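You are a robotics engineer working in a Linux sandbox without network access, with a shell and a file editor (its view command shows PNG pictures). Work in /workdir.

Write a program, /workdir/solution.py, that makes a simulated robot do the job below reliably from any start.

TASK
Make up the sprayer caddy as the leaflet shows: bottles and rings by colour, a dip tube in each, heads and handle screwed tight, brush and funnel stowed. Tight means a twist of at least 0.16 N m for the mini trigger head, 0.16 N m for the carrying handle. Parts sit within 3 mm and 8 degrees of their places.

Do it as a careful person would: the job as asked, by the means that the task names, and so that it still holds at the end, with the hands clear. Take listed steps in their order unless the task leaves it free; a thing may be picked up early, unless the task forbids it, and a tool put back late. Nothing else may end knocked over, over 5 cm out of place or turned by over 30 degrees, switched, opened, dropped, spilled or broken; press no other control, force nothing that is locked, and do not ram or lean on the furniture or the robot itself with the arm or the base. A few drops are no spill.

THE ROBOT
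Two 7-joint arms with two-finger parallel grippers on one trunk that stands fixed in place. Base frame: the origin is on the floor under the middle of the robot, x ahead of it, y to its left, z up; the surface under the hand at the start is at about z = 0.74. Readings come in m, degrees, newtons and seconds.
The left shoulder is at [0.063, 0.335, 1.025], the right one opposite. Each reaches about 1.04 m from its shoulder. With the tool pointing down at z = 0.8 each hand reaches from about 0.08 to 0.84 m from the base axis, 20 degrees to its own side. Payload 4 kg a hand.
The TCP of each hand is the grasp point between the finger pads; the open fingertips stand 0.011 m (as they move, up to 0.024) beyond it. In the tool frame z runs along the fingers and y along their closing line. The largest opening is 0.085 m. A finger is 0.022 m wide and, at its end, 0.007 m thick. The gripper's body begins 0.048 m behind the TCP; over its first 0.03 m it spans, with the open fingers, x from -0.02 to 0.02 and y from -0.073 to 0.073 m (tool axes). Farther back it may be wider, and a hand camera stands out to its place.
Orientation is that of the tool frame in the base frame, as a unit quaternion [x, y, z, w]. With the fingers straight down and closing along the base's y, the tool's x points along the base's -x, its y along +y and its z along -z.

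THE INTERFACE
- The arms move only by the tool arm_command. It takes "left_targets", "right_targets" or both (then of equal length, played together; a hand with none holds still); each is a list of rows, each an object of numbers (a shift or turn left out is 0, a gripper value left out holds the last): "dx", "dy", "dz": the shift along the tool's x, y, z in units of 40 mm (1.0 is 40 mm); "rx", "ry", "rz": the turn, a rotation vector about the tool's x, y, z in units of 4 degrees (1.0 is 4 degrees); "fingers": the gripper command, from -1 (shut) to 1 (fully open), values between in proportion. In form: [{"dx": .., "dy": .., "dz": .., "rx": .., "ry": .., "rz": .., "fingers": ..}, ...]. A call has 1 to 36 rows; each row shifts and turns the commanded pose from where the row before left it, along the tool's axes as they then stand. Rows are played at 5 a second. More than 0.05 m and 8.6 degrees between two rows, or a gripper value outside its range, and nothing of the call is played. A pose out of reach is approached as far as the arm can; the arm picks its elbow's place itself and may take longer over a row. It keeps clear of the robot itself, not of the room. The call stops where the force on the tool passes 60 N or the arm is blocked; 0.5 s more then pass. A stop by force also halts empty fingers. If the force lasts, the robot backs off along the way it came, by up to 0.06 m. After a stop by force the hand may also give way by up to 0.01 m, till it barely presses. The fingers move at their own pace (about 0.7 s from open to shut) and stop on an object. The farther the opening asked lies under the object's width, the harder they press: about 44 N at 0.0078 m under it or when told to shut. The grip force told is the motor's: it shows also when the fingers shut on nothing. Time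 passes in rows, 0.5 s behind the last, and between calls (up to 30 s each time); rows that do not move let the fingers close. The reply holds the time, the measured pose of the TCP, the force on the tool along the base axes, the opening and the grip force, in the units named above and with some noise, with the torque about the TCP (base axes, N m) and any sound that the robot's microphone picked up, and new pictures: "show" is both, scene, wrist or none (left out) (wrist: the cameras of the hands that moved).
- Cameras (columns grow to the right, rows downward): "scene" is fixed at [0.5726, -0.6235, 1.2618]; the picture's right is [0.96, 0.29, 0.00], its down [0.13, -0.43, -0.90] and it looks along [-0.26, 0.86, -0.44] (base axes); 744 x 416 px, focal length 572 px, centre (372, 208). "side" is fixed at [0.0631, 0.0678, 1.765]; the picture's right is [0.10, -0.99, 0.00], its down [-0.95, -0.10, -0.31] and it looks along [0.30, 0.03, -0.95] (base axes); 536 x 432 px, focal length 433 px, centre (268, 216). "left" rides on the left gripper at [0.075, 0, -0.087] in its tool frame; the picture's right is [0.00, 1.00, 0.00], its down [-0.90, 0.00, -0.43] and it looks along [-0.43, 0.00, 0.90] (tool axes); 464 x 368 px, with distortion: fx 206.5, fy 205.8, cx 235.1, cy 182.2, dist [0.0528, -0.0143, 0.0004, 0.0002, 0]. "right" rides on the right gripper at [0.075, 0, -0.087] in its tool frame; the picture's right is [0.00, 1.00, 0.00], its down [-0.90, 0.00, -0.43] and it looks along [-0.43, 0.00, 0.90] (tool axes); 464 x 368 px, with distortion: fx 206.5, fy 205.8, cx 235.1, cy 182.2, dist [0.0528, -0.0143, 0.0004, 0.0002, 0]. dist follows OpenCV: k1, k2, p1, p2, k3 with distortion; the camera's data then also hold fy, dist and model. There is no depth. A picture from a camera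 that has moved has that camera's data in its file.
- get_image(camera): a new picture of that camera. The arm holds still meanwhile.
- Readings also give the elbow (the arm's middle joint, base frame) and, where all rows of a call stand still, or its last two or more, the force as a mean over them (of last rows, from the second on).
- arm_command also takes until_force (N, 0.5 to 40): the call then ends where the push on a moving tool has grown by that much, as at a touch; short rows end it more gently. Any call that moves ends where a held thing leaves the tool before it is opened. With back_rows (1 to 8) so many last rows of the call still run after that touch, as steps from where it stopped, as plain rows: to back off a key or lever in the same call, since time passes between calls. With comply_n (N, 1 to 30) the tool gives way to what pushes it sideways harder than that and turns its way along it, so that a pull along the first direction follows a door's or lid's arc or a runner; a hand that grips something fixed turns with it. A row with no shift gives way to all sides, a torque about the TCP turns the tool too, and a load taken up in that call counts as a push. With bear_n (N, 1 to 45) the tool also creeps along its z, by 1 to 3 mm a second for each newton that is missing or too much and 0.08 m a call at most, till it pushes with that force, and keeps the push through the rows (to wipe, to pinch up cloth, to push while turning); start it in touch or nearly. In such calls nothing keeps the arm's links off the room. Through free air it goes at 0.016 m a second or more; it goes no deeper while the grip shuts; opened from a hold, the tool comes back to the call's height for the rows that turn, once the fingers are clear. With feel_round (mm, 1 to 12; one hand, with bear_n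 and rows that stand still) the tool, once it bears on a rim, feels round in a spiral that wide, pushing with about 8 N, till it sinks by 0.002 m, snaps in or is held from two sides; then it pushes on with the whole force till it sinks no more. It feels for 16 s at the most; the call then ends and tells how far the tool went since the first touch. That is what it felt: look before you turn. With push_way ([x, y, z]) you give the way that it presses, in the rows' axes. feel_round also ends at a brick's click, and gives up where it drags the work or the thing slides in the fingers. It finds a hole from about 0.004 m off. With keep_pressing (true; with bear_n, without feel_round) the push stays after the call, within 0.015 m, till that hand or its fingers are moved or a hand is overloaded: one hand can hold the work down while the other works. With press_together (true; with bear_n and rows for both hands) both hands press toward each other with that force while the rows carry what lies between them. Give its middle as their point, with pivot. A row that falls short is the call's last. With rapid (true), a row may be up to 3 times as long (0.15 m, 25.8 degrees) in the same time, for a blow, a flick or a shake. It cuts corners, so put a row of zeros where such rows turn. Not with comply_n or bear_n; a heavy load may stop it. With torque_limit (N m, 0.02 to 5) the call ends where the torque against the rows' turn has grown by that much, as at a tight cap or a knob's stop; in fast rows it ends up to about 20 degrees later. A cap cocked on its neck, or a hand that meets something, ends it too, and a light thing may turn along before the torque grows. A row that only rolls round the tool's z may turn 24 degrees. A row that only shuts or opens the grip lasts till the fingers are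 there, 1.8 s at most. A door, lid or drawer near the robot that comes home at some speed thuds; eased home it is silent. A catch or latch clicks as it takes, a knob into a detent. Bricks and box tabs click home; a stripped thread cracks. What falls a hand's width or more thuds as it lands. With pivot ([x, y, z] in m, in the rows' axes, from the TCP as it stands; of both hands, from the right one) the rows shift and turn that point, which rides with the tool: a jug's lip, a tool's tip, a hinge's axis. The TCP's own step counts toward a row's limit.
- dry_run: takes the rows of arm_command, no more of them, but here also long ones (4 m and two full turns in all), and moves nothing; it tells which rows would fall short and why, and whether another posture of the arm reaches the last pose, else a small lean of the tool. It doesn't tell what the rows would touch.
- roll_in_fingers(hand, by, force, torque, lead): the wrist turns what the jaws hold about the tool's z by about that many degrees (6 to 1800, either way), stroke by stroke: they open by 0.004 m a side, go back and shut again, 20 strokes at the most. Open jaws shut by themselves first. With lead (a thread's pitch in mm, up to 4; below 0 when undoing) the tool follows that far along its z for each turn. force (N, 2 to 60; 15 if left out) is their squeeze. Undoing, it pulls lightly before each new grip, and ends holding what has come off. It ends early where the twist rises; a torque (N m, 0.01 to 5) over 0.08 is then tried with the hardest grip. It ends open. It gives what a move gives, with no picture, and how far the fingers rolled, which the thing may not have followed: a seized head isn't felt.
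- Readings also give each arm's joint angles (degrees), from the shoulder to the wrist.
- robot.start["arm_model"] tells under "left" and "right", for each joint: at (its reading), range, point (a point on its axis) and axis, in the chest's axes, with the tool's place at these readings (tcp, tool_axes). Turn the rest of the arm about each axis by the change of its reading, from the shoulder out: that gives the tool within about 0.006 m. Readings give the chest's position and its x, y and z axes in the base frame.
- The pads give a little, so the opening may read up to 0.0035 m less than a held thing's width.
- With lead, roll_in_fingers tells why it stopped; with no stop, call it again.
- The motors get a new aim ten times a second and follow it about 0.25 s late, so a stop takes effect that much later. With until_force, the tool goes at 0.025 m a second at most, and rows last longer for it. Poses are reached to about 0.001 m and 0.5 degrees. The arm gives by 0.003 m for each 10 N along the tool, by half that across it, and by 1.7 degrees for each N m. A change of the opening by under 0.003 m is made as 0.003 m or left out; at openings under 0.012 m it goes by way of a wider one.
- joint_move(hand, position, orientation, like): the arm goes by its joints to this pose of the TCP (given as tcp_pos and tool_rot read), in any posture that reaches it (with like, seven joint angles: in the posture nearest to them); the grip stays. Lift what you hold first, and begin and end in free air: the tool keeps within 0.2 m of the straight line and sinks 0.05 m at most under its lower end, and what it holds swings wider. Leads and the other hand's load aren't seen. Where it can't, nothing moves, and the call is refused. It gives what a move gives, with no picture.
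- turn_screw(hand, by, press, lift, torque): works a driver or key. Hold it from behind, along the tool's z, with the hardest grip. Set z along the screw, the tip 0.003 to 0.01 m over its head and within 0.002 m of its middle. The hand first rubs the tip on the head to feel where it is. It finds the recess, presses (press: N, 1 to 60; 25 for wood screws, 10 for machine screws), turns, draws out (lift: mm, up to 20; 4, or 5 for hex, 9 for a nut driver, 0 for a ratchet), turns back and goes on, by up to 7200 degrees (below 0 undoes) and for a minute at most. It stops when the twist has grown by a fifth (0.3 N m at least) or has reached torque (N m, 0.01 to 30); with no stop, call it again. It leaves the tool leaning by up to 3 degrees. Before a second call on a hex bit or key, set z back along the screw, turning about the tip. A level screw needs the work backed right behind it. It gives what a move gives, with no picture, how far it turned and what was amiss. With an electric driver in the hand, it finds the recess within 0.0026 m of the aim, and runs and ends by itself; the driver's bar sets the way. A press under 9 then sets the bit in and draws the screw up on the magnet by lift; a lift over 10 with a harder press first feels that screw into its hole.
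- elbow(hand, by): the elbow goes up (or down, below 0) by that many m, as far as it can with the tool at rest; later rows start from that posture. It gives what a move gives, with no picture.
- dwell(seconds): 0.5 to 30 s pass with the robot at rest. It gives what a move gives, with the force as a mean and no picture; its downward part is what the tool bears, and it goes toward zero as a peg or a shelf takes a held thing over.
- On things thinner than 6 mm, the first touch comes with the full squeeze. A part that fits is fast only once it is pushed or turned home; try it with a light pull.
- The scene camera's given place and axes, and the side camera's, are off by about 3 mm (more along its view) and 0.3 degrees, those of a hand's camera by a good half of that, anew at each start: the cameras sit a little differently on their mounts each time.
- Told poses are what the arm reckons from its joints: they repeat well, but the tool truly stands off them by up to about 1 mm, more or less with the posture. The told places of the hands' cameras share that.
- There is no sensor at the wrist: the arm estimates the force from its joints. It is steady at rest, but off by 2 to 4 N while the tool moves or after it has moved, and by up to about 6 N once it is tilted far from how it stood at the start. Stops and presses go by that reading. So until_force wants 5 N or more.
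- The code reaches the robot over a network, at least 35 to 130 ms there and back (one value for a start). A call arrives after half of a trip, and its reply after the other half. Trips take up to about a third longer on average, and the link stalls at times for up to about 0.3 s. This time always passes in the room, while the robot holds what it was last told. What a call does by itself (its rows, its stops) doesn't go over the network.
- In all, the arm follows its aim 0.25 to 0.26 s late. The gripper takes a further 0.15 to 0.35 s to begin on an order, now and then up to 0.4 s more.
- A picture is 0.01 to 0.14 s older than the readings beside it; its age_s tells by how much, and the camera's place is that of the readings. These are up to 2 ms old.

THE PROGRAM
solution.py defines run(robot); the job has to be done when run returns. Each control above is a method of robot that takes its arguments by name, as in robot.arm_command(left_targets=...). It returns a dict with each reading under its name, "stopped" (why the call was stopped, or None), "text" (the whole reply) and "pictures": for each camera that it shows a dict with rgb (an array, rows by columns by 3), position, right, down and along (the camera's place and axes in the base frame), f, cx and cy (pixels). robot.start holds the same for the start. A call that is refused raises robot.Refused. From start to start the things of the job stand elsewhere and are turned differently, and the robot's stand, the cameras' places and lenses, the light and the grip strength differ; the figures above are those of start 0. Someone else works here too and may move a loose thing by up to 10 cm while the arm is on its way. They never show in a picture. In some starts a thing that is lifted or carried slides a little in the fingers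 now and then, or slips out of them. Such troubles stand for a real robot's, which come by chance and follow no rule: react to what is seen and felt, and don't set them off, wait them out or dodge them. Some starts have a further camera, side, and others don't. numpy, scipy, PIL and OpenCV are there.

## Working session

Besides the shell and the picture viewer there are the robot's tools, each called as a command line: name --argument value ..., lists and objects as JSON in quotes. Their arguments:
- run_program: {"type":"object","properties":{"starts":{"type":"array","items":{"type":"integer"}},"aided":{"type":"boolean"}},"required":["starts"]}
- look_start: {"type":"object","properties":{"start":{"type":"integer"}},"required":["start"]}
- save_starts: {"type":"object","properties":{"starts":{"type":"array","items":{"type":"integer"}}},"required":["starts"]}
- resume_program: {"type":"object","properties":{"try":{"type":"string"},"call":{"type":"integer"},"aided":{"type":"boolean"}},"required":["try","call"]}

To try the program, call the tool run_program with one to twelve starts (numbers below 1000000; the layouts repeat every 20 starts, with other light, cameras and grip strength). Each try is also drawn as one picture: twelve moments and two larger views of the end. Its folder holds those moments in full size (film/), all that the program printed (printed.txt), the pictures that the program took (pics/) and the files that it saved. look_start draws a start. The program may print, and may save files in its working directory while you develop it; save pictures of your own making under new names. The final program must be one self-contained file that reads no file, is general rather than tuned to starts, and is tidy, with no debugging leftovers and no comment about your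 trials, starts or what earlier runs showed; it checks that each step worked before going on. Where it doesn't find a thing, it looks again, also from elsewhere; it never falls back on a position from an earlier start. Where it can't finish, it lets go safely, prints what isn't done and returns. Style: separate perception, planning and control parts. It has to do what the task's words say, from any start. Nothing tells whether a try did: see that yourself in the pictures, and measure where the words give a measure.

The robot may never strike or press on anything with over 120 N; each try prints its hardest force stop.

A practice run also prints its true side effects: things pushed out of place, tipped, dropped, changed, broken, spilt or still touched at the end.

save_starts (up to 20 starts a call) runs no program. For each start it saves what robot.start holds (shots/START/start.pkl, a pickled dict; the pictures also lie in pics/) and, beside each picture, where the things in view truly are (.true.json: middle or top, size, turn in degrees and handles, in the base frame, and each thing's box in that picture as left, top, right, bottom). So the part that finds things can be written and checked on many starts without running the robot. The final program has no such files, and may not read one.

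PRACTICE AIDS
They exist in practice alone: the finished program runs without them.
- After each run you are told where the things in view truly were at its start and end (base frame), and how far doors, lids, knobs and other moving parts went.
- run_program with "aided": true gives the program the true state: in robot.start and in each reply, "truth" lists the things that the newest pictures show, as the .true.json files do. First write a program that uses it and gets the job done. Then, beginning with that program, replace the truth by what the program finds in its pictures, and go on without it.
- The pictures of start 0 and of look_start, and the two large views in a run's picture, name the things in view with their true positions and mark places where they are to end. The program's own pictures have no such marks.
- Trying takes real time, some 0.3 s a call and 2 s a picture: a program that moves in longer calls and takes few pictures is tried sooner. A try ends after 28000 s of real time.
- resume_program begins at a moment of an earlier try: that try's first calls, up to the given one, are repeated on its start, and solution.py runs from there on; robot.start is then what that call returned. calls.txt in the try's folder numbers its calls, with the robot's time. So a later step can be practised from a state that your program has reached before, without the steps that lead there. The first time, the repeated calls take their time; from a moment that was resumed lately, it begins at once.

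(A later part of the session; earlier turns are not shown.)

```bash
cd /workdir && cat src/e1_space.py src/e2_grasps.py
```

```text
# ======================================================================================
# Planning: free space and routes through it
# ======================================================================================

HANDS = ("left", "right")
OTHER = dict(left="right", right="left")
FAR = 0.02              # more room than this makes no difference
FACING = turn(Z, 180) @ DOWN     # fingers down, with the last joint in the middle of its range
PARKED = {hand: pose([0.56, y, 1.42], turn(Y, -50) @ FACING) for hand, y in dict(left=0.345, right=-0.345).items()}
OPEN_AIR = TABLE + 0.125         # nothing loose stands higher than this, apart from the caddy's own parts


def whole_hand(opening):
    return hand_shape(round(opening, 3))


def advanced(T, distance):
    """The tool pose moved along its own fingers."""
    return shifted(T, distance * T[:3, 2])


def line(A, B, step=0.045, degrees=7.5):
    """Poses from just after A up to B, no farther apart than the given steps."""
    count = int(max(1, np.ceil(gap(A, B) / step), np.ceil(turn_between(A, B) / degrees)))
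    return [blend(A, B, (k + 1) / count) for k in range(count)]


def sideways(A, B):
    """How far a hand's outer parts swing between two poses, not counting straight up and down."""
    return np.linalg.norm(A[:2, 3] - B[:2, 3]) + 0.1 * np.radians(turn_between(A, B)) + 0.1 * abs(A[2, 3] - B[2, 3])


def separation(shape, T, things, limit=FAR):
    """How near a shape comes to the things; negative where it enters one."""
    if things:
        back = invert(T)
        distances = shape.distance(carry(back, [thing.centre for thing in things]))
        for distance, thing in zip(distances, things):
            if distance < thing.shape.radius + limit and limit > -2 * MM:
                relative = back @ thing.pose
                limit = shape.nearest(carry(relative, thing.shape.probes), limit)
                limit = thing.shape.nearest(carry(invert(relative), shape.probes), limit)
    return limit


@dataclass
class Posture:
    """How an arm stands, and what its hand holds."""
    joints: np.ndarray
    tool: np.ndarray
    opening: float
    load: Thing = None

    def bodies(self):
        """The hand and its load as things in the base frame."""
        hand = Thing("gripper", whole_hand(self.opening), self.tool)
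        return [hand] + ([self.load.at(self.tool @ self.load.pose)] if self.load else [])

    def lowest(self, tool):
        """The height of the lowest point of hand and load at a tool pose."""
        bodies = replace(self, tool=tool).bodies()
        return min(carry(body.pose, body.shape.corners)[:, 2].min() for body in bodies)


class Space:
    """The room as one arm meets it: table, wall, the robot's stand, things and the other arm."""

    STAND = 0.13        # the hands stay ahead of this x

    def __init__(self, arm, things, wall, other_balls):
        self.arm, self.things, self.wall, self.balls = arm, list(things), wall, other_balls

    def bounds(self, shape, poses):
        """For each pose, the room to the table, the wall and the stand."""
        corners = shape.corners @ poses[..., :3, :3].swapaxes(-1, -2) + poses[..., None, :3, 3]
        low, high = [self.STAND, -np.inf, TABLE - 1.5 * MM], [np.inf, self.wall - 4 * MM, np.inf]
        return np.minimum(corners - low, high - corners).min(axis=(-1, -2))

    def room(self, shape, T, also=()):
        to_arm = shape.distance(carry(invert(T), self.balls)).min() - Arm.GIRTH
        return separation(shape, T, self.things + list(also), min(FAR, self.bounds(shape, T), to_arm))

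    def elbow_room(self, q):
        """For each posture, how near the arm's links come to anything."""
        balls = self.arm.balls(q)
        room = np.minimum(self.wall - balls[..., 1], balls[..., 2] - TABLE)
        room = np.minimum(room, np.linalg.norm(balls[:, :, None] - self.balls, axis=3).min(axis=2) - Arm.GIRTH)
        for thing in self.things:
            near = np.linalg.norm(balls - thing.centre, axis=2) < thing.shape.radius + Arm.GIRTH + FAR
            room[near] = np.minimum(room[near], thing.shape.distance(carry(invert(thing.pose), balls[near])))
        return room.min(axis=1) - Arm.GIRTH

    def carrying(self, T, opening, load):
        """The room round a hand and its load."""
        room = self.room(whole_hand(opening), T)
        return min(room, self.room(load.shape, T @ load.pose)) if load else room


@dataclass
class Leg:
    """A stretch of a route: tool poses to be passed in rows or, with joints, one move by the joints."""
    poses: list
    joints: np.ndarray = None


class Router:
    """Finds a way for a hand, with what it holds, from where it is to a goal."""

    MARGIN = 0.015

    def __init__(self, space, start, goal):
        self.space, self.arm, self.start, self.goal = space, space.arm, start, goal
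        self.relaxed = self.arm.solve(goal)[0][0]
        self.ends = [(T, self._room(T)) for T in (start.tool, goal)]
        self.least_elbow_room = min(0.012, space.elbow_room([start.joints, self.relaxed]).min() - 2 * MM)
        self.least_margin = min(0, self.arm.margin(start.joints) - 1)

    def _room(self, T):
        return self.space.carrying(T, self.start.opening, self.start.load)

    def _clear(self, poses, postures):
        if (postures is None or self.arm.margin(postures).min() < self.least_margin
                or self.space.elbow_room(postures).min() < self.least_elbow_room):
            return False
        for T in poses[::2] + poses[1::2]:
            needed = min([self.MARGIN] + [0.7 * room - 1.5 * MM + 0.15 * sideways(T, end) for end, room in self.ends])
            if self._room(T) < needed:
                return False
        return True

    def _by_rows(self, q, A, B):
        poses = line(A, B, 0.015, 6)
        postures = self.arm.follow(q, poses)
        return (Leg(line(A, B)), postures[-1]) if self._clear(poses, postures) else None

    def _by_joints(self, q, A, B):
        (end,), (margin,) = self.arm.solve(B)
        postures = np.linspace(q, end, 3 + int(max(np.abs(end - q).max() / 5, gap(A, B) / 0.02)))[1:]
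        poses = list(self.arm.forward(postures)[0])
        sinks = min(T[2, 3] for T in poses) < min(A[2, 3], B[2, 3]) - 0.04
        if margin < 0 or sinks or not self._clear(poses, postures):
            return None
        return Leg(poses[:-1] + [B], end), end

    def _through(self, waypoints):
        """Straight up, across and straight down; the crossing goes by the joints where rows would twist the arm."""
        legs, q, stops = [], self.start.joints, [self.start.tool, *waypoints, self.goal]
        for k, (A, B) in enumerate(zip(stops, stops[1:])):
            crossing = 0 < k < len(stops) - 2
            if gap(A, B) < 1e-6 and turn_between(A, B) < 1e-3 and not crossing:
                continue
            found = self._by_rows(q, A, B)
            if crossing and (found is None or np.abs(found[1] - self.arm.solve(B)[0][0]).max() > 22):
                found = self._by_joints(q, A, B) if min(self._room(A), self._room(B)) >= self.MARGIN else None
            if found is None:
                return None
            legs.append(found[0])
            q = found[1]
        return legs

    def _raised(self, T, height):
        """The pose lifted until hand and load are above the height, and drawn in if that is out of reach."""
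        rise = max(0.0, height - self.start.lowest(T))
        inward = unit(([0.42, self.arm.shoulder[1] / 2, 0] - T[:3, 3]) * [1, 1, 0])
        options = np.array([shifted(T, rise * Z + pull * inward) for pull in (0, 0.03, 0.06, 0.1, 0.15)])
        good = (self.arm.solve(options)[1] > 2) & (self.space.bounds(whole_hand(self.start.opening), options) > self.MARGIN)
        return options[np.argmax(good)]

    def find(self):
        """The legs of a route, or None."""
        A, B = self.start.tool, self.goal
        for height in (0.0, 0.87, 0.91, 0.95, 1.0):
            legs = self._through([self._raised(A, height), self._raised(B, height)] if height else [A, B])
            if legs:
                return legs
        random = np.random.default_rng(0)
        for _ in range(24):
            height = random.uniform(0.88, 1.02)
            ends = self._raised(A, height), self._raised(B, height)
            share = random.uniform(0, 1)
            halfway = self.arm.forward((1 - share) * self.start.joints + share * self.relaxed)[0][0]
            place = [0.42, self.arm.shoulder[1] / 2, 1.08] + random.uniform(-1, 1, 3) * [0.08, 0.12, 0.06]
            legs = self._through([ends[0], pose(place, halfway[:3, :3]), ends[1]])
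            if legs:
                return legs
        return None
# ======================================================================================
# Planning: grasps
# ======================================================================================

@dataclass(eq=False)
class Grasp:
    tool: np.ndarray    # the tool's pose in the part's frame
    width: float
    cost: float
    final: bool         # whether the part can be fitted with it


def pinches(width, edge, tilts, sides=(0,), end=1, overlap=6.0, offset=0.0, cost=0.0, final=False):
    """Grasps across a part's z axis, given in millimetres.

    The fingers come from the top (end 1) or the bottom (end -1), lean by the tilt, and reach as far as the edge.
    Coming from the side, they pass the axis by the overlap. The offset moves them along their closing line.
    """
    grasps = []
    for tilt, side, flip in itertools.product(tilts, sides, (1, -1)):
        radial, closing = turn(Z, side).T[:2]
        sin, cos = np.sin(np.radians(tilt)), np.cos(np.radians(tilt))
        approach, across = sin * radial - end * cos * Z, cos * radial + end * sin * Z
        corner = np.interp(tilt, [0, 15, 45, 70, 90], [-11, -5, 0, overlap / 2, overlap]) * radial + edge * Z
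        tcp = (corner + 11 * across + offset * closing) * MM - fingertip(width * MM) * approach
        axes = np.array([np.cross(flip * closing, approach), flip * closing, approach]).T
        grasps.append(Grasp(pose(tcp, axes), width * MM, cost + (tilt / 100 if final else 0), final))
    return grasps


def clamps(width, middle, closing, overlap=4.0, cost=0.0):
    """Grasps from both sides (y) of a part, closing along its x or z through a point, given in millimetres."""
    grasps = []
    for side, lean, flip in itertools.product((1, -1), (0, 20, -20, 40, -40), (1, -1)):
        approach = turn(closing, lean) @ (side * Y)
        tcp = (np.array(middle) + overlap * approach) * MM - fingertip(width * MM) * approach
        axes = np.array([np.cross(flip * closing, approach), flip * closing, approach]).T
        grasps.append(Grasp(pose(tcp, axes), width * MM, cost + abs(lean) / 200, False))
    return grasps


def shows_end(shape, grasp):
    """How much the hand's own camera sees of the end of the part that goes in first."""
    end = shape.corners[shape.corners[:, 2] < shape.low[2] + 4 * MM]
    in_tool = carry(invert(grasp.tool), end)
    in_camera = carry(invert(CAMERA), in_tool)
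    seen = np.abs(in_camera[:, 1]) < 0.8 * in_camera[:, 2]
    seen &= ~hand_shape(round(grasp.width, 3), False).hides(CAMERA[:3, 3], in_tool)
    return (seen & ~shape.hides(carry(grasp.tool, CAMERA[:3, 3]), end)).mean()


@lru_cache(maxsize=None)
def grasps_of(kind):
    around = range(0, 360, 30)
    if kind == "bottle":
        grasps = (pinches(42, 48, (0, 15, 30, 45), final=True)
                  + pinches(19.4, 84, (0, 15, 30), sides=(0, 30, 60), cost=0.6, final=True)
                  + pinches(42, 8, (70, 90), overlap=10, cost=0.2) + pinches(42, 30, (70, 90), overlap=10, end=-1, cost=0.2))
    elif kind == "ring":
        grasps = pinches(33, 1.8, (0, 10, 20, 30, 45), final=True)
    elif kind == "tube":
        grasps = (pinches(12, 87.5, (0, 12, 24, 36), final=True) + pinches(12, 87.5, (60, 90), overlap=4, cost=0.3)
                  + pinches(12.4, 78, (60, 90), end=-1, overlap=4, cost=0.3) + pinches(4.2, 25, (90,), overlap=2, cost=0.5))
    elif kind == "brush":
        grasps = (pinches(14.7, 80, (0, 15, 30, 45, 60), final=True) + pinches(14.7, 88, (30, 45, 60), cost=0.3, final=True)
                  + pinches(11.8, 10, (70, 90), overlap=4, cost=0.2) + pinches(11.8, 45, (45, 70), end=-1, overlap=4, cost=0.2))
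    elif kind == "funnel":
        grasps = (pinches(44, 55, (0, 20, 40, 60), final=True) + pinches(4.6, 56, (0,), offset=19.7, cost=0.3, final=True)
                  + pinches(44, 55, (90,), overlap=8, cost=0.2) + pinches(8.6, 26, (45, 70, 90), end=-1, overlap=4, cost=0.3)
                  + pinches(44, 68, (45, 70), end=-1, cost=0.4))
    elif kind == "handle":
        grasps = pinches(16.2, 131, (0,), final=True) + pinches(16.2, 131, (25, 45), sides=(0, 180), cost=0.3)
        for edge in (40, 65, 90):
            grasps += pinches(14, edge, (50, 70, 90), around, cost=abs(edge - 65) / 200)
            grasps += pinches(14, edge + 22, (50, 70), around, end=-1, cost=abs(edge - 65) / 200)
    else:
        grasps = (pinches(18.4, 29, (0,), final=True)
                  + pinches(18.4, 29, (25, 45, 70, 90), sides=(0, 180), overlap=10, cost=0.4)
                  + pinches(27, 8, (45, 70, 90), range(0, 360, 15), end=-1, overlap=7, cost=0.25)
                  + pinches(27, 14, (0, 25, 45, 70, 90), range(0, 360, 15), end=-1, overlap=7)
                  + pinches(27, 11, (70, 90), range(0, 360, 15), end=-1, overlap=3, cost=0.35)
                  + pinches(27, 1, (45, 70), around, overlap=7, cost=0.3)
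                  + clamps(45.8, (2, 0, 22.9), Z, cost=0.3) + clamps(49.5, (9.8, 0, 38), X, cost=0.5))
    shape = shape_of(kind, "red")
    part = [Thing(kind, shape, np.eye(4))]
    grasps = [grasp for grasp in grasps if grasp.width < 5 * MM and kind == "funnel"
              or separation(whole_hand(grasp.width + 0.008), grasp.tool, part) > 1 * MM]
    shown = {grasp: shows_end(shape, grasp) for grasp in grasps if grasp.final}
    for grasp, share in shown.items():
        grasp.cost += 0.7 * ramp(share / max(shown.values()), 0.65, 0.1)
    return grasps


def spins(turns, count=24):
    """The turns about the z axis that a symmetry allows."""
    count = turns or count
    return np.array([pose(rotation=turn(Z, 360 * k / count)) for k in range(count)])
```

```bash
cd /workdir && cat src/e3_plan.py src/f1_body.py
```

```text
# ======================================================================================
# Planning: bringing a part from where it is to where it belongs
# ======================================================================================

BACK_OFF = 0.045        # how far from a grasp the open hand stands before it goes in
HOVER = 0.006           # how far over its slot's mouth a part is lined up
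TIGHTENING = dict(left=1, right=-1)     # the way the last joint goes while it tightens a thread
MEETING_POINTS = np.array([[0.46, 0.03, 1.01], [0.52, 0.0, 1.03], [0.44, -0.04, 1.04]])


@dataclass(eq=False)
class Stop:
    """A hand at a resting part, to take it or to leave it there."""
    hand: str
    grasp: Grasp
    place: np.ndarray           # the part's pose
    cost: float
    opening: float = None       # of the hand while it comes or goes empty
    rise: float = None          # the part moves straight up or down by this much
    way: np.ndarray = None      # and above that, by this vector from or to the open
    in_slot: bool = False

    @property
    def tool(self):
        return self.place @ self.grasp.tool

    @property
    def backed_off(self):
        return advanced(self.tool, -BACK_OFF)

    @property
    def lifted(self):
        return shifted(self.tool, self.rise * Z)

    @property
    def clear(self):
        return shifted(self.lifted, self.way)


@dataclass(eq=False)
class Meeting:
    """One hand passing a part to the other."""
    taker: str
    grasp: Grasp                # the taker's
    place: np.ndarray           # the part's pose
    cost: float


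@dataclass
class Plan:
    """How a whole way to the slot begins: the grip, and where the part goes from there."""
    cost: float = np.inf
    start: Stop = None
    step: object = None         # a Stop or a Meeting


def cheapest(options, default=None):
    return min(options, key=lambda option: option.cost, default=default)


@lru_cache(maxsize=4096)
def side_by_side(kind, held, grasp):
    """The ways in which a second hand can take its grasp while the first has the part, with their costs."""
    found = []
    giver, taker = (whole_hand(g.width + 0.014) for g in (held, grasp))
    for spin in spins(KINDS[kind].turns, 12):
        tool = spin @ grasp.tool
        room = FAR if angle_between(tool[:3, 2], held.tool[:3, 2]) > 60 else 0
        for giver_back, taker_back in ((0, 0), (0, 0.02), (0.02, 0), (0, BACK_OFF), (BACK_OFF, 0)):
            other = Thing("gripper", giver, advanced(held.tool, -giver_back))
            room = separation(taker, advanced(tool, -taker_back), [other], room)
        if room > 4 * MM:
            found.append((0.5 * ramp(room, 0.012, 0.004), Grasp(tool, grasp.width, grasp.cost, grasp.final)))
    return sorted(found, key=lambda entry: entry[0])


class Planner:
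    """Chooses hands and grasps for one part: straight to its slot, by a handover, or by setting it down on the way."""

    HANDOVER_COST, SET_DOWN_COST = 1.2, 1.8

    def __init__(self, arms, things, wall, joints, part, least_room=1.5 * MM):
        self.arms, self.wall, self.joints, self.part, self.least_room = arms, wall, joints, part, least_room
        self.things = [thing for thing in things if thing is not part and not thing.hand]
        self.nodes = list(itertools.product(HANDS, grasps_of(part.kind)))
        self.spaces = {hand: Space(arms[hand], self.things, wall, arms[OTHER[hand]].trunk) for hand in HANDS}
        self.meetings = {}

    def complete(self, stop, rise, ways):
        """Checks the stop for room and works out how the hand comes and goes; False if there is too little."""
        space, grasp, tool = self.spaces[stop.hand], stop.grasp, stop.tool
        rooms = []
        for play in (0.007, 0.004):
            shape = whole_hand(grasp.width + 2 * play)
            room = space.room(shape, tool)
            if room > self.least_room:
                room = min([room] + [space.room(shape, advanced(tool, -BACK_OFF * k / 3)) for k in (1, 2, 3)])
            rooms.append((min(room, 3 * MM) + play / 4, room, grasp.width + 2 * play))
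            if room > 3 * MM:
                break
        _, room, stop.opening = max(rooms)
        if room < self.least_room:
            return False
        stop.rise = rise
        room = min([room] + [space.room(whole_hand(grasp.width), T) for T in line(tool, stop.lifted, 0.015)])
        load = self.part.at(invert(grasp.tool))
        for stop.way in ways if room > self.least_room else ():
            way_room = min(min(space.room(whole_hand(grasp.width), T), separation(load.shape, T @ load.pose, self.things))
                           for T in line(stop.lifted, stop.clear, 0.01))
            if way_room > self.least_room and space.arm.solve(stop.clear)[1][0] > 1:
                stop.cost += 0.6 * ramp(min(room, way_room), 5 * MM, 0) + 0.15 * (stop.opening < grasp.width + 0.01)
                return True
        return False

    def stops(self, nodes, places, rise, ways=(0.02 * Z,), preference=None):
        """For each (hand, grasp) that can work at one of the places, its best stop."""
        found = {}
        for hand in HANDS:
            arm, space = self.arms[hand], self.spaces[hand]
            options = [Stop(hand, grasp, place, grasp.cost) for owner, grasp in nodes if owner == hand for place in places]
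            options = [stop for stop in options if stop.tool[2, 2] < 0.1
                       and space.bounds(whole_hand(stop.grasp.width + 0.008), stop.tool) > self.least_room]
            if not options:
                continue
            tools = np.array([[stop.tool, stop.backed_off, shifted(stop.tool, (rise + 0.02) * Z)] for stop in options])
            q, margins = arm.solve(tools)
            elbow_room = space.elbow_room(q).reshape(-1, 3).min(axis=1)
            q, margins = q.reshape(-1, 3, 7), margins.reshape(-1, 3).min(axis=1)
            good = (margins > 1) & (elbow_room > 0.012) & (np.ptp(q, axis=1).max(axis=1) < 60)
            costs = 0.4 * ramp(margins, 14, 0) + 0.2 * (1 + tools[:, 0, 2, 2]) + 0.3 * ramp(elbow_room, 0.035, 0.012)
            costs += 0.4 * ramp(np.abs(tools[:, 0, 1, 3] - arm.shoulder[1]), 0.45, 0.7)
            costs += preference(hand, q[:, 0], tools[:, 0]) if preference else np.abs(q[:, 0, 6] - self.joints[hand][6]) / 1200
            for k in np.flatnonzero(good)[np.argsort(costs[good])]:
                stop, node = options[k], (hand, options[k].grasp)
                stop.cost += costs[k]
                rivals = found.get(node, [])
                if len(rivals) < 3 and all(stop.cost < rival.cost - 0.1 for rival in rivals) and self.complete(stop, rise, ways):
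                    found[node] = rivals + [stop]
        return {node: cheapest(stops) for node, stops in found.items()}

    def picks(self, nodes, place):
        """The stops at which the part can be taken from a place and lifted free of what it rests in."""
        heights = np.arange(0.012, 0.13, 0.004)
        free = (h for h in heights if separation(self.part.shape, shifted(place, h * Z), self.things) > 4 * MM)
        return self.stops(nodes, place @ spins(KINDS[self.part.kind].turns), next(free, heights[-1]) + 4 * MM)

    def fittings(self, slot, seat, nodes):
        """The stops at which the part can go into its slot."""
        ways = [0.02 * Z]
        if slot.fit.slide:
            ways = [0.07 * Z, 0.07 * seat[:3, 1] * np.sign(slot.spot[1]) + 0.01 * Z]
        elif slot.kind == "handle":
            sides = sorted((sign * axis for axis in seat[:3, :2].T for sign in (1, -1)), key=lambda side: side @ [1, 0.5, 0])
            ways = [0.1 * Z] + [0.12 * side + 0.01 * Z for side in sides[:2]]

        def room_to_tighten(hand, q, _):
            return 0.3 * np.abs(q[:, 6] + 130 * TIGHTENING[hand]) / 300

        ends = self.stops([node for node in nodes if node[1].final],
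                          shifted(seat, slot.fit.slide * Z) @ spins(4 if slot.kind == "bottle" else 0),
                          slot.fit.depth - slot.fit.slide + HOVER, ways, room_to_tighten if slot.fit.thread else None)
        for stop in ends.values():
            stop.in_slot = True
        return ends

    def meeting(self, giver, held, grasp):
        """Where in the air the other hand can take the part over with the grasp; None if nowhere."""
        taker, best = OTHER[giver], None
        for tightness, turned_grasp in side_by_side(self.part.kind, held, grasp)[:4]:
            grasps = {giver: held, taker: turned_grasp}
            across = unit(grasps["right"].tool[:3, 2] - grasps["left"].tool[:3, 2])
            middle = (held.tool[:3, 3] + turned_grasp.tool[:3, 3]) / 2
            turns = [turn(Z, yaw) @ turn(X, lean) @ turn(Y, roll) @ swing(across, Y)
                     for yaw in (0, -25, 25) for lean in (0, -20, 20) for roll in range(0, 360, 20)]
            places = np.array([pose(point - R @ middle, R) for R in turns for point in MEETING_POINTS
                               if max(R[2] @ g.tool[:3, 2] for g in grasps.values()) < 0.1]).reshape(-1, 4, 4)
            if not len(places):
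                continue
            costs, postures = np.full(len(places), tightness), {}
            for hand, g in grasps.items():
                postures[hand], margins = self.arms[hand].solve(places @ g.tool)
                costs += 0.3 * ramp(margins, 30, 8) + 0.15 * (1 + (places @ g.tool)[:, 2, 2]) + 99 * (margins < 8)
                costs += np.abs(postures[hand][:, 6] - self.joints[hand][6]) / 2000
            for k in np.argsort(costs)[:12]:
                if costs[k] < (best.cost if best else 9) and self.can_meet(places[k], grasps, {h: postures[h][k] for h in HANDS}):
                    best = Meeting(taker, turned_grasp, places[k], costs[k])
                    break
        return best

    def can_meet(self, place, grasps, postures):
        for hand, other in OTHER.items():
            arm, tool = self.arms[hand], place @ grasps[hand].tool
            space = Space(arm, self.things, self.wall, self.arms[other].balls(postures[other])[0])
            tools = [tool, advanced(tool, -BACK_OFF - 0.02)]
            q, margins = arm.solve(tools)
            if (margins.min() < 4 or space.elbow_room(q).min() < FAR
                    or min(space.room(whole_hand(grasps[hand].width + 0.014), T) for T in tools) < FAR):
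                return False
        return separation(self.part.shape, place, self.things) >= FAR

    def connect(self, starts, ends):
        """The cheapest way from a start to an end, both given by (hand, grasp), with one handover at most."""
        best = cheapest((Plan(starts[node].cost + ends[node].cost, starts[node], ends[node])
                         for node in starts if node in ends), Plan())
        pairs = [(start.cost + end.cost + self.HANDOVER_COST, start, end)
                 for start, end in itertools.product(starts.values(), ends.values()) if start.hand != end.hand]
        for cost, start, end in sorted(pairs, key=lambda pair: pair[0])[:80]:
            if cost < best.cost - 0.3:
                key = start.hand, start.grasp, end.grasp
                if key not in self.meetings:
                    self.meetings[key] = self.meeting(*key)
                if self.meetings[key] and cost + self.meetings[key].cost < best.cost:
                    best = Plan(cost + self.meetings[key].cost, start, self.meetings[key])
        return best

    def from_rest(self, place, ends):
        """The picks at a place, and the best plan that begins with one of them."""
        starts = self.picks(list(ends), place)
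        if cheapest((Plan(starts[node].cost + ends[node].cost) for node in starts), Plan()).cost > self.HANDOVER_COST + 0.3:
            starts |= self.picks([node for node in self.nodes if node not in ends], place)
        return starts, self.connect(starts, ends)

    def free_spots(self, count):
        """Points on the table with much room round them, the roomiest first."""
        spots = box(np.arange(0.37, 0.66, 0.015), np.arange(-0.1, self.wall - 0.08, 0.015), [TABLE])
        room = np.minimum(0.1, self.wall - 0.04 - spots[:, 1])
        for thing, height in itertools.product(self.things, (0.01, 0.1)):
            room = np.minimum(room, thing.shape.distance(carry(invert(thing.pose), spots + height * Z)))
        room -= 0.05 * np.linalg.norm(spots[:, :2] - [0.45, 0.15], axis=1)
        chosen = []
        for spot in spots[np.argsort(-room)]:
            if len(chosen) < count and all(np.linalg.norm(spot - other) > 0.07 for other in chosen):
                chosen.append(spot)
        return chosen

    def set_downs(self, nodes):
        """Stops at which the part can be left on the table, grouped by spot and by the way it rests there."""
        kind, shape = KINDS[self.part.kind], self.part.shape
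        for spot, up in itertools.product(self.free_spots(3), kind.ups[:kind.steady]):
            places = []
            for yaw, spin in itertools.product(range(0, 360, 30), spins(1 if up[2] > 0.99 else kind.turns, 2)):
                R = turn(Z, yaw) @ swing(up, Z) @ spin[:3, :3]
                places.append(pose(spot - [*(R @ shape.centre)[:2], (shape.corners @ R[2]).min()], R))
            places = [place for place in places if separation(shape, place, self.things) > 0.015]
            yield self.stops(nodes, places, 0.015)

    def detour(self, starts, ends):
        """The cheapest plan that sets the part down and takes it up anew."""
        best = Plan()
        nodes = sorted(starts, key=lambda node: starts[node].cost)[:12]
        for stops in self.set_downs(nodes):
            first = cheapest((Plan(starts[node].cost + stop.cost + self.SET_DOWN_COST, starts[node], stop)
                              for node, stop in stops.items()), Plan())
            if first.cost < best.cost - 0.6:
                first.cost += self.from_rest(first.step.place, ends)[1].cost
                best = cheapest([best, first])
        return best

    def plan(self, slot, seat, held=None, detours=True):
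        """The plan for a resting part, or for one that is held with a grasp."""
        if held:
            node = self.part.hand, held
            starts = {node: Stop(*node, None, 0.0)}
            best = self.connect(starts, self.fittings(slot, seat, [node]))
            if best.cost < held.cost + self.HANDOVER_COST:
                return best
            ends = self.fittings(slot, seat, self.nodes)
            best = cheapest([best, self.connect(starts, ends)])
        else:
            ends = self.fittings(slot, seat, self.nodes)
            starts, best = self.from_rest(self.part.pose, ends)
        if detours and ends and best.cost > self.HANDOVER_COST + self.SET_DOWN_COST + 0.5:
            best = cheapest([best, self.detour(starts, ends)])
        return best
# ======================================================================================
# Control: the robot's calls
# ======================================================================================

class Trouble(Exception):
    """A step did not go as planned."""


class Body:
    """The robot's arms, grippers and cameras, with their latest readings."""

    ROW = dict(dx=0.04, dy=0.04, dz=0.04, rx=4.0, ry=4.0, rz=4.0)     # the units of a row
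    GIVE = 0.33 * MM                                                   # of the arm along the tool, for each newton

    def __init__(self, robot):
        self.robot, self.readings = robot, robot.start
        self.arms = {hand: Arm(robot.start["arm_model"][hand], robot.start) for hand in HANDS}
        self.mounts = {hand: np.eye(4) for hand in HANDS}
        self.aims = {hand: self.tool(hand) for hand in HANDS}
        self.table_colours = {}

    def tool(self, hand):
        return pose(self.readings[f"{hand}_tcp_pos"], Rotation.from_quat(self.readings[f"{hand}_tool_rot"]).as_matrix())

    def joints(self, hand):
        return np.array(self.readings[f"{hand}_joint angles"])

    def opening(self, hand):
        return min(self.readings[f"{hand}_opening"], WIDEST)

    def twist(self, hand):
        """The torque that works against a tightening turn."""
        return self.readings[f"{hand}_torque"][2]

    def holds(self, hand):
        return self.readings[f"{hand}_grasp_force"] > 6 and self.opening(hand) > 0.7 * MM

    def command(self, hand, rows, **options):
        """Plays rows of any number; False if something stopped them."""
        for first in range(0, len(rows), 36):
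            self.readings = self.robot.arm_command(**{f"{hand}_targets": rows[first:first + 36]}, **options)
            if self.readings["stopped"]:
                return False
        return True

    def track(self, hand, goal, pressing=False):
        """Keeps track of the commanded pose, from which the next rows count. The arm stands a little off it."""
        tool = self.tool(hand)
        if pressing:
            self.aims[hand] = pose([*goal[:2, 3], tool[2, 3] - self.GIVE * self.readings[f"{hand}_force"][2]],
                                   turn(Z, heading(tool[:3, 0]) - heading(goal[:3, 0])) @ goal[:3, :3])
        elif self.readings["stopped"] or gap(goal, tool) > 1.5 * MM or turn_between(goal, tool) > 1:
            self.aims[hand] = tool
        else:
            self.aims[hand] = blend(goal, tool, 0.3)

    def play(self, hand, poses, still=0, **options):
        """Moves the tool through poses, one row each, and then waits for some rows."""
        rows, poses = [], [self.aims[hand], *poses]
        for A, B in zip(poses, poses[1:]):
            step = invert(A) @ B
            amounts = [*step[:3, 3], *np.degrees(rotation_vector(step[:3, :3]))]
            rows.append({name: float(amount / size) for (name, size), amount in zip(self.ROW.items(), amounts)})
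        arrived = self.command(hand, rows + [dict(dx=0.0)] * still, **options)
        self.track(hand, poses[-1], "bear_n" in options)
        return arrived

    def move(self, hand, *stops, step=0.045, **options):
        """Moves the tool in straight lines through the stops."""
        poses = [T for A, B in zip([self.aims[hand], *stops], stops) for T in line(A, B, step)]
        return self.play(hand, poses, **options)

    def move_joints(self, hand, leg):
        goal = leg.poses[-1]
        try:
            self.readings = self.robot.joint_move(hand=hand, position=goal[:3, 3].tolist(), like=leg.joints.tolist(),
                                                  orientation=Rotation.from_matrix(goal[:3, :3]).as_quat().tolist())
        except self.robot.Refused:
            return self.move(hand, *leg.poses)
        self.track(hand, goal)
        return not self.readings["stopped"]

    def grip(self, hand, opening):
        self.command(hand, [dict(fingers=float(np.clip(2 * opening / WIDEST - 1, -1, 1)))])

    def rest(self, hand):
        self.play(hand, [], still=2)

    def view(self, camera, picture):
        view = View(picture, self.mounts.get(camera, np.eye(4)), camera if camera in HANDS else None,
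                    {hand: self.tool(hand) for hand in HANDS}, {hand: self.opening(hand) for hand in HANDS},
                    self.table_colours.get(camera))
        self.table_colours[camera] = view.table_colour
        return view

    def look(self, camera):
        return self.view(camera, self.robot.get_image(camera=camera)["pictures"][camera])

    def calibrate(self, hand, views):
        """Corrects the hand camera's place, also in the views that are given."""
        error = mount_error(views)
        self.mounts[hand] = self.mounts[hand] @ error
        return error
```

```bash
cd /workdir && cat src/f2_moves.py src/f3_skills.py
```

```text
# ======================================================================================
# Control: getting about and looking round
# ======================================================================================

GUARD = 12.0        # the push, in newtons, at which a move among the things gives up
PITCHED = turn(Y, -25) @ FACING         # the hand's camera looks straight down


class Pilot:
    """Moves the hands along planned routes and takes the pictures that the scene needs."""

    def __init__(self, body, scene):
        self.body, self.scene = body, scene

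    def posture(self, hand):
        return Posture(self.body.joints(hand), self.body.tool(hand), self.body.opening(hand), self.scene.load(hand))

    def space(self, hand):
        arm, other = self.body.arms[OTHER[hand]], self.posture(OTHER[hand])
        return Space(self.body.arms[hand], self.scene.resting + other.bodies(), self.scene.wall,
                     np.vstack([arm.balls(other.joints)[0], arm.trunk]))

    def check_load(self, hand):
        part = self.scene.load(hand)
        if part and not self.body.holds(hand):
            raise Trouble(f"the {part.name} slipped out of the {hand} hand")

    def creep(self, hand, *stops, still=0):
        """A straight move that gives up at a touch."""
        arrived = self.body.move(hand, *stops, step=0.01, still=still, until_force=GUARD)
        self.check_load(hand)
        if not arrived:
            raise Trouble(f"the {hand} hand met something on its way")

    def route(self, hand, goal):
        return Router(self.space(hand), self.posture(hand), goal).find()

    def follow(self, hand, legs):
        posture = self.posture(hand)
        for leg in legs:
            start, end = self.body.tool(hand), leg.poses[-1]
            if leg.joints is not None:
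                arrived = self.body.move_joints(hand, leg)
            elif posture.lowest(end) < min(OPEN_AIR, posture.lowest(start) + 0.02):
                arrived = self.body.move(hand, end, step=0.01, until_force=GUARD)
            else:
                arrived = self.body.move(hand, end, step=0.03 if posture.lowest(start) < OPEN_AIR else 0.045)
            self.check_load(hand)
            if not arrived or gap(self.body.tool(hand), end) > 0.01:
                raise Trouble(f"the {hand} hand was held up on its way")

    def travel(self, hand, goal):
        legs = self.route(hand, goal)
        if legs is None:
            raise Trouble(f"no free route for the {hand} hand")
        self.follow(hand, legs)

    def park(self, hand):
        if gap(self.body.tool(hand), PARKED[hand]) > 0.01:
            self.travel(hand, PARKED[hand])

    def look(self, hand):
        self.body.rest(hand)
        self.check_load(hand)
        return self.body.look(hand)

    def look_from(self, hand, tools):
        """A view from the first of the tool poses that the hand can get to; None if there is none."""
        space, posture = self.space(hand), self.posture(hand)
        q, margins = self.body.arms[hand].solve(tools)
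        for T, usable in zip(tools, (margins > 2) & (space.elbow_room(q) > 0.012)):
            if usable and space.carrying(T, posture.opening, posture.load) > Router.MARGIN:
                legs = self.route(hand, T)
                if legs is not None:
                    self.follow(hand, legs)
                    return self.look(hand)
        return None

    def overlook(self, hand, tool, point):
        """Views (one or none) from straight above a point, with the hand turned as it will be for its work there."""
        aside = (point - carry(tool, CAMERA[:3, 3])) * [1, 1, 0]
        rise = max(0.02, OPEN_AIR + 0.005 - self.posture(hand).lowest(tool))
        view = self.look_from(hand, [shifted(tool, share * aside + (rise + more) * Z)
                                     for share in (1, 0.6, 0) for more in (0, 0.03, 0.06)])
        return [view] if view else []

    def scan(self, hand, stations):
        """Views from those of the stations (x, y, z, rotation) that the hand can get to, or near to."""
        views = []
        for *place, rotation in stations:
            inward = unit([0.45 - place[0], self.body.arms[hand].shoulder[1] / 2 - place[1], 0])
            views.append(self.look_from(hand, [pose(place + pull * inward + rise * Z, rotation)
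                                               for pull in (0, 0.04, 0.08) for rise in (0, 0.03, 0.06)]))
        return [view for view in views if view]

    def scan_table(self):
        """Views of the whole table from both hands, which also calibrate their cameras."""
        left = min(0.33, self.scene.wall - 0.1)
        stations = dict(left=[(0.375, left, 1.02, FACING), (0.49, left, 1.0, PITCHED), (0.49, 0.18, 1.0, PITCHED), (0.375, 0.18, 1.02, FACING)],
                        right=[(0.375, -0.22, 1.02, FACING), (0.51, -0.22, 1.0, PITCHED), (0.51, -0.02, 1.0, PITCHED), (0.375, -0.02, 1.02, FACING)])
        views = []
        for hand in HANDS:
            self.park(OTHER[hand])
            if not self.scene.load(hand):
                self.body.grip(hand, WIDEST)
            views += self.scan(hand, stations[hand])
        return views

    def scan_round(self, point, height=0.95):
        """Views of the table round a point from the nearer hand, or the one that is empty."""
        hand = min(HANDS, key=lambda hand: abs(self.body.arms[hand].shoulder[1] - point[1]) + 0.3 * bool(self.scene.load(hand)))
        self.park(OTHER[hand])
        if not self.scene.load(hand):
            self.body.grip(hand, WIDEST)
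        x, y = np.clip(point[:2], [0.3, -0.25], [0.62, self.scene.wall - 0.12])
        return self.scan(hand, [(x + dx, y + dy, height, FACING) for dx, dy in ((-0.07, -0.06), (0.03, 0.0), (-0.07, 0.06))])
# ======================================================================================
# Control: taking, passing, fitting and tightening parts
# ======================================================================================

SQUEEZE = 0.008         # how far under a part's width the fingers are told to close
TOUCH = 7.0             # the push, in newtons, that counts as having arrived on something
TIGHT = 0.4             # the twist reading, in N m, to which threads are tightened; it has an error of up to 0.15
LEAD = 3 * MM           # of the threads, for each turn
SURE = (0.7, 0.4, 0.25), (0.3, 0.8, 0.5)      # how well (mm, degrees) the pose in the hand of a part that stood is known
UNSURE = (1.2, 0.4, 1.0), (0.7, 3.0, 1.5)     # and that of one that lay or was handed over


class Moved(Exception):
    """Something is not where it was when the step was planned."""


def aligned(place, seat, turns):
    """The seat, spun about its axis as near to a part's present pose as the part's symmetry allows."""
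    R = swing(place[:3, 2], seat[:3, 2]) @ place[:3, :3]
    if turns:
        R = turn(Z, wrap(heading(seat[:3, 0]) - heading(R[:, 0]), 360 / turns)) @ R
    return pose(seat[:3, 3], R)


def tap_offsets(first_way):
    """Sideways shifts at which to try for a mouth, outward from the aim."""
    rings = ((0, 1), (0.8 * MM, 6), (1.55 * MM, 12))
    return [radius * turn(Z, 360 * (k // 2) / count + 180 * (k % 2)) @ first_way for radius, count in rings for k in range(count)]


class Hands:
    """The skills. Each one checks its result and raises Trouble or Moved where it falls short."""

    def __init__(self, body, scene, pilot):
        self.body, self.scene, self.pilot = body, scene, pilot
        self.grasp = None       # with which the part is held
        self.taken = None       # its pose in the hand when the fingers closed, and how well that is known

    def planner(self, part, least_room=1.5 * MM):
        return Planner(self.body.arms, self.scene.things, self.scene.wall,
                       {hand: self.body.joints(hand) for hand in HANDS}, part, least_room)

    def held(self, part):
        """The grasp as it is now, after what the pictures showed."""
        return Grasp(invert(part.pose), self.grasp.width, self.grasp.cost, self.grasp.final)

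    def review(self, views, focus, reach=0.05):
        gone = self.scene.review(views, focus, reach) if views else []
        if gone:
            raise Moved(", ".join(thing.name for thing in gone))

    def close_on(self, hand, grasp):
        self.body.grip(hand, grasp.width - SQUEEZE)
        return self.body.holds(hand) and -5 * MM < self.body.opening(hand) - grasp.width < 3 * MM

    def measure(self, part, view):
        if not self.scene.measure_load(part, [view], *self.taken).credible:
            raise Trouble(f"the {part.name} is not in the hand as it should be")

    def take(self, part, stop, least_room):
        hand, spin = stop.hand, invert(part.pose) @ stop.place
        self.pilot.park(OTHER[hand])
        self.body.grip(hand, stop.opening)
        views = self.pilot.overlook(hand, stop.backed_off, stop.tool[:3, 3])
        self.review(views, part.centre)
        for _ in range(3):
            stop.place = part.pose @ spin
            self.pilot.travel(hand, stop.backed_off)
            views.append(self.pilot.look(hand))
            self.review(views, part.centre)
            if difference(part, stop.place, part.pose) < 4 * MM:
                break
        stop.place = part.pose @ spin
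        if not self.planner(part, least_room - 1.2 * MM).complete(stop, stop.rise, [stop.way]):
            raise Moved(part.name)
        if abs(self.body.opening(hand) - stop.opening) > 2 * MM:
            self.body.grip(hand, stop.opening)
        self.pilot.creep(hand, stop.backed_off)
        self.body.move(hand, stop.tool, step=0.005, until_force=TOUCH)
        if gap(self.body.tool(hand), stop.tool) > 2.5 * MM or not self.close_on(hand, stop.grasp):
            self.let_go(hand, stop.opening)
            raise Trouble(f"the {hand} hand did not get hold of the {part.name}")
        self.grasp = stop.grasp
        part.pose, part.hand = invert(self.body.tool(hand)) @ stop.place, hand
        part.pose[1, 3] = invert(stop.grasp.tool)[1, 3]
        self.taken = part.pose, SURE if stop.place[2, 2] > 0.9999 else UNSURE
        self.pilot.creep(hand, stop.lifted, stop.clear)
        self.measure(part, self.pilot.look(hand))

    def let_go(self, hand, opening, distance=BACK_OFF):
        self.body.grip(hand, opening)
        self.pilot.creep(hand, advanced(self.body.tool(hand), -distance))

    def hand_over(self, part, meeting):
        giver, taker, grasp = part.hand, meeting.taker, meeting.grasp
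        self.pilot.park(taker)
        self.pilot.travel(giver, meeting.place @ invert(part.pose))
        self.body.grip(taker, grasp.width + 0.014)
        tool = meeting.place @ grasp.tool
        afar = self.pilot.look_from(taker, [tool @ pose([-aside, 0, -back]) for aside in (0.06, 0.03, 0) for back in (0.07, 0.09)])
        views = [afar] if afar else []
        self.pilot.travel(taker, advanced(tool, -BACK_OFF))
        sighting = self.scene.measure_offered(part, views + [self.pilot.look(taker)])
        self.pilot.check_load(giver)
        if not sighting.credible:
            raise Trouble(f"the {taker} hand does not see the {part.name} where it is held out")
        place = self.body.tool(giver) @ sighting.thing.pose
        tool = place @ grasp.tool
        self.pilot.creep(taker, advanced(tool, -BACK_OFF))
        self.pilot.creep(taker, tool)
        if not self.close_on(taker, grasp):
            self.let_go(taker, grasp.width + 0.014)
            raise Trouble(f"the {taker} hand did not get hold of the {part.name}")
        part.pose, part.hand = invert(grasp.tool), taker
        opening, self.grasp, self.taken = self.grasp.width + 0.014, grasp, (part.pose, UNSURE)
        self.let_go(giver, opening, BACK_OFF + 0.02)
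        self.pilot.park(giver)
        self.measure(part, self.pilot.look(taker))

    def set_down(self, part, stop):
        hand = stop.hand
        self.pilot.park(OTHER[hand])
        self.review(self.pilot.overlook(hand, stop.clear, stop.place[:3, 3]), stop.place[:3, 3])
        self.pilot.travel(hand, stop.clear)
        self.measure(part, self.pilot.look(hand))
        tool = stop.place @ invert(part.pose)
        self.pilot.creep(hand, shifted(tool, 6 * MM * Z))
        self.body.move(hand, shifted(tool, -4 * MM * Z), step=1.2 * MM, until_force=TOUCH)
        self.pilot.check_load(hand)
        part.pose, part.hand = stop.place, None
        self.let_go(hand, stop.opening)

    def line_up(self, part, slot, stop):
        """Brings the part to just over its slot's mouth; returns the tool pose at which it will be in."""
        hand, mouth = stop.hand, self.scene.seat(slot)[:3, 3] + slot.fit.depth * Z
        self.pilot.park(OTHER[hand])
        views = self.pilot.overlook(hand, stop.clear, mouth)
        self.review(views, self.scene.one("caddy").centre, 0)

        def aim():
            seat = shifted(self.scene.aim(slot, views), slot.fit.slide * Z)
            stop.place = aligned(stop.place, seat, 4 * (slot.kind == "bottle"))
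            stop.grasp = self.held(part)

        aim()
        self.pilot.travel(hand, stop.clear)
        self.pilot.creep(hand, shifted(stop.lifted, 2 * MM * Z))
        for _ in range(3):
            views.append(self.pilot.look(hand))
            before = stop.tool
            self.review(views, self.scene.one("caddy").centre, 0)
            self.measure(part, views[-1])
            aim()
            if gap(before, stop.tool) < 2.5 * MM and turn_between(before, stop.tool) < 2:
                break
            self.pilot.creep(hand, stop.lifted)

    def press_in(self, part, slot, stop):
        """Lowers the part into its slot, tapping round the mouth where it does not go in at once."""
        hand, fit = stop.hand, slot.fit
        height = fit.depth - fit.slide + 3 * MM
        beyond = 0 if fit.slide else -3 * MM
        for offset in tap_offsets(unit(stop.tool[:3, 0] * [1, 1, 0])):
            def at(level):
                return shifted(stop.tool, offset + level * Z)

            self.body.move(hand, at(height), until_force=GUARD)
            levels = [height]
            while levels[-1] > beyond:
                slow = levels[-1] > height - 8 * MM or levels[-1] < 9 * MM
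                levels.append(max(beyond, levels[-1] - (1.3 * MM if slow else 4 * MM)))
            self.body.play(hand, [at(level) for level in levels], until_force=TOUCH)
            self.pilot.check_load(hand)
            height = self.body.tool(hand)[2, 3] - stop.tool[2, 3]
            if height < 3 * MM:
                return
            height += 2 * MM
            self.body.move(hand, shifted(self.body.tool(hand), 2 * MM * Z))
        self.pilot.creep(hand, stop.lifted, stop.clear)
        raise Trouble(f"the {slot.name} does not go in")

    def fit(self, part, slot, stop):
        hand = stop.hand
        self.line_up(part, slot, stop)
        self.press_in(part, slot, stop)
        place = self.body.tool(hand) @ part.pose
        self.scene.put_in(slot, part, place)
        try:
            if slot.fit.thread:
                self.tighten(slot, hand, place[:3, 3])
            slot.done = True
        finally:
            self.let_go(hand, stop.opening)
        self.scene.inspect(slot, [self.pilot.look(hand)])

    def free_turn(self, hand, axis_point, way, most):
        """How far the hand can turn about an upright axis: anticlockwise from above (way 1) or clockwise (way -1)."""
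        arm, space, tool = self.body.arms[hand], self.pilot.space(hand), self.body.tool(hand)
        q, free = self.body.joints(hand), 0
        while free < most:
            postures = arm.follow(q, [turned(tool, Z, way * (free + more), axis_point) for more in (5, 10)])
            if (postures is None or arm.margin(postures[-1]) < min(0, arm.margin(q))
                    or space.elbow_room(postures[-1:])[0] < min(0.012, space.elbow_room(q[None])[0])):
                break
            q, free = postures[-1], free + 10
        return min(free, most)

    def wind(self, hand, axis_point, degrees, step, **options):
        """Turns the hand clockwise along the thread; returns the angle turned."""
        aim, before = self.body.aims[hand], heading(self.body.tool(hand)[:3, 0])
        angles = np.linspace(0, degrees, 1 + int(np.ceil(degrees / step)))[1:]
        poses = [shifted(turned(aim, Z, -angle, axis_point), -LEAD * angle / 360 * Z) for angle in angles]
        self.body.play(hand, poses, still=2, **options)
        return (before - heading(self.body.tool(hand)[:3, 0]) + 10) % 360 - 10

    def regrip(self, hand, axis_point):
        """Opens wide, goes back by half a turn and grips again."""
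        if self.free_turn(hand, axis_point, 1, 180) < 180:
            raise Trouble(f"the {hand} hand cannot turn back for a new grip")
        tool = self.body.tool(hand)
        tool = pose([*axis_point[:2], tool[2, 3]], swing(tool[:3, 2], -Z) @ tool[:3, :3])
        self.body.grip(hand, WIDEST)
        self.body.move(hand, tool)
        if not self.body.play(hand, [turned(tool, Z, angle, axis_point) for angle in np.linspace(0, 180, 25)[1:]]):
            raise Trouble(f"the {hand} hand met something while it turned back")
        if not self.close_on(hand, self.grasp):
            raise Trouble(f"the {hand} hand lost its grip")

    def tighten(self, slot, hand, axis_point):
        """Screws the slot's part down, stroke by stroke, until the twist stays well over that of its free turning."""
        idle, total, high = [], 0.0, 0
        while high < 2:
            if total > 1500:
                raise Trouble(f"the {slot.name} does not get tight")
            free = self.free_turn(hand, axis_point, -1, 250)
            if free < 20:
                self.regrip(hand, axis_point)
                continue
            if idle and self.body.twist(hand) - np.median(idle) > 0.2:
                angle = self.wind(hand, axis_point, 2 if high else 6, 3, bear_n=18)
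            elif total < 650:
                angle = self.wind(hand, axis_point, min(free, 660 - total, 250 if idle else 40), 7.5, bear_n=12, torque_limit=0.35)
                idle += [self.body.twist(hand)] * (not idle or not self.body.readings["stopped"])
            else:
                angle = self.wind(hand, axis_point, min(free, 20), 4, bear_n=15, torque_limit=0.35)
            total += angle
            slot.spin -= angle
            high = high + 1 if self.body.twist(hand) - np.median(idle) > TIGHT else 0
```

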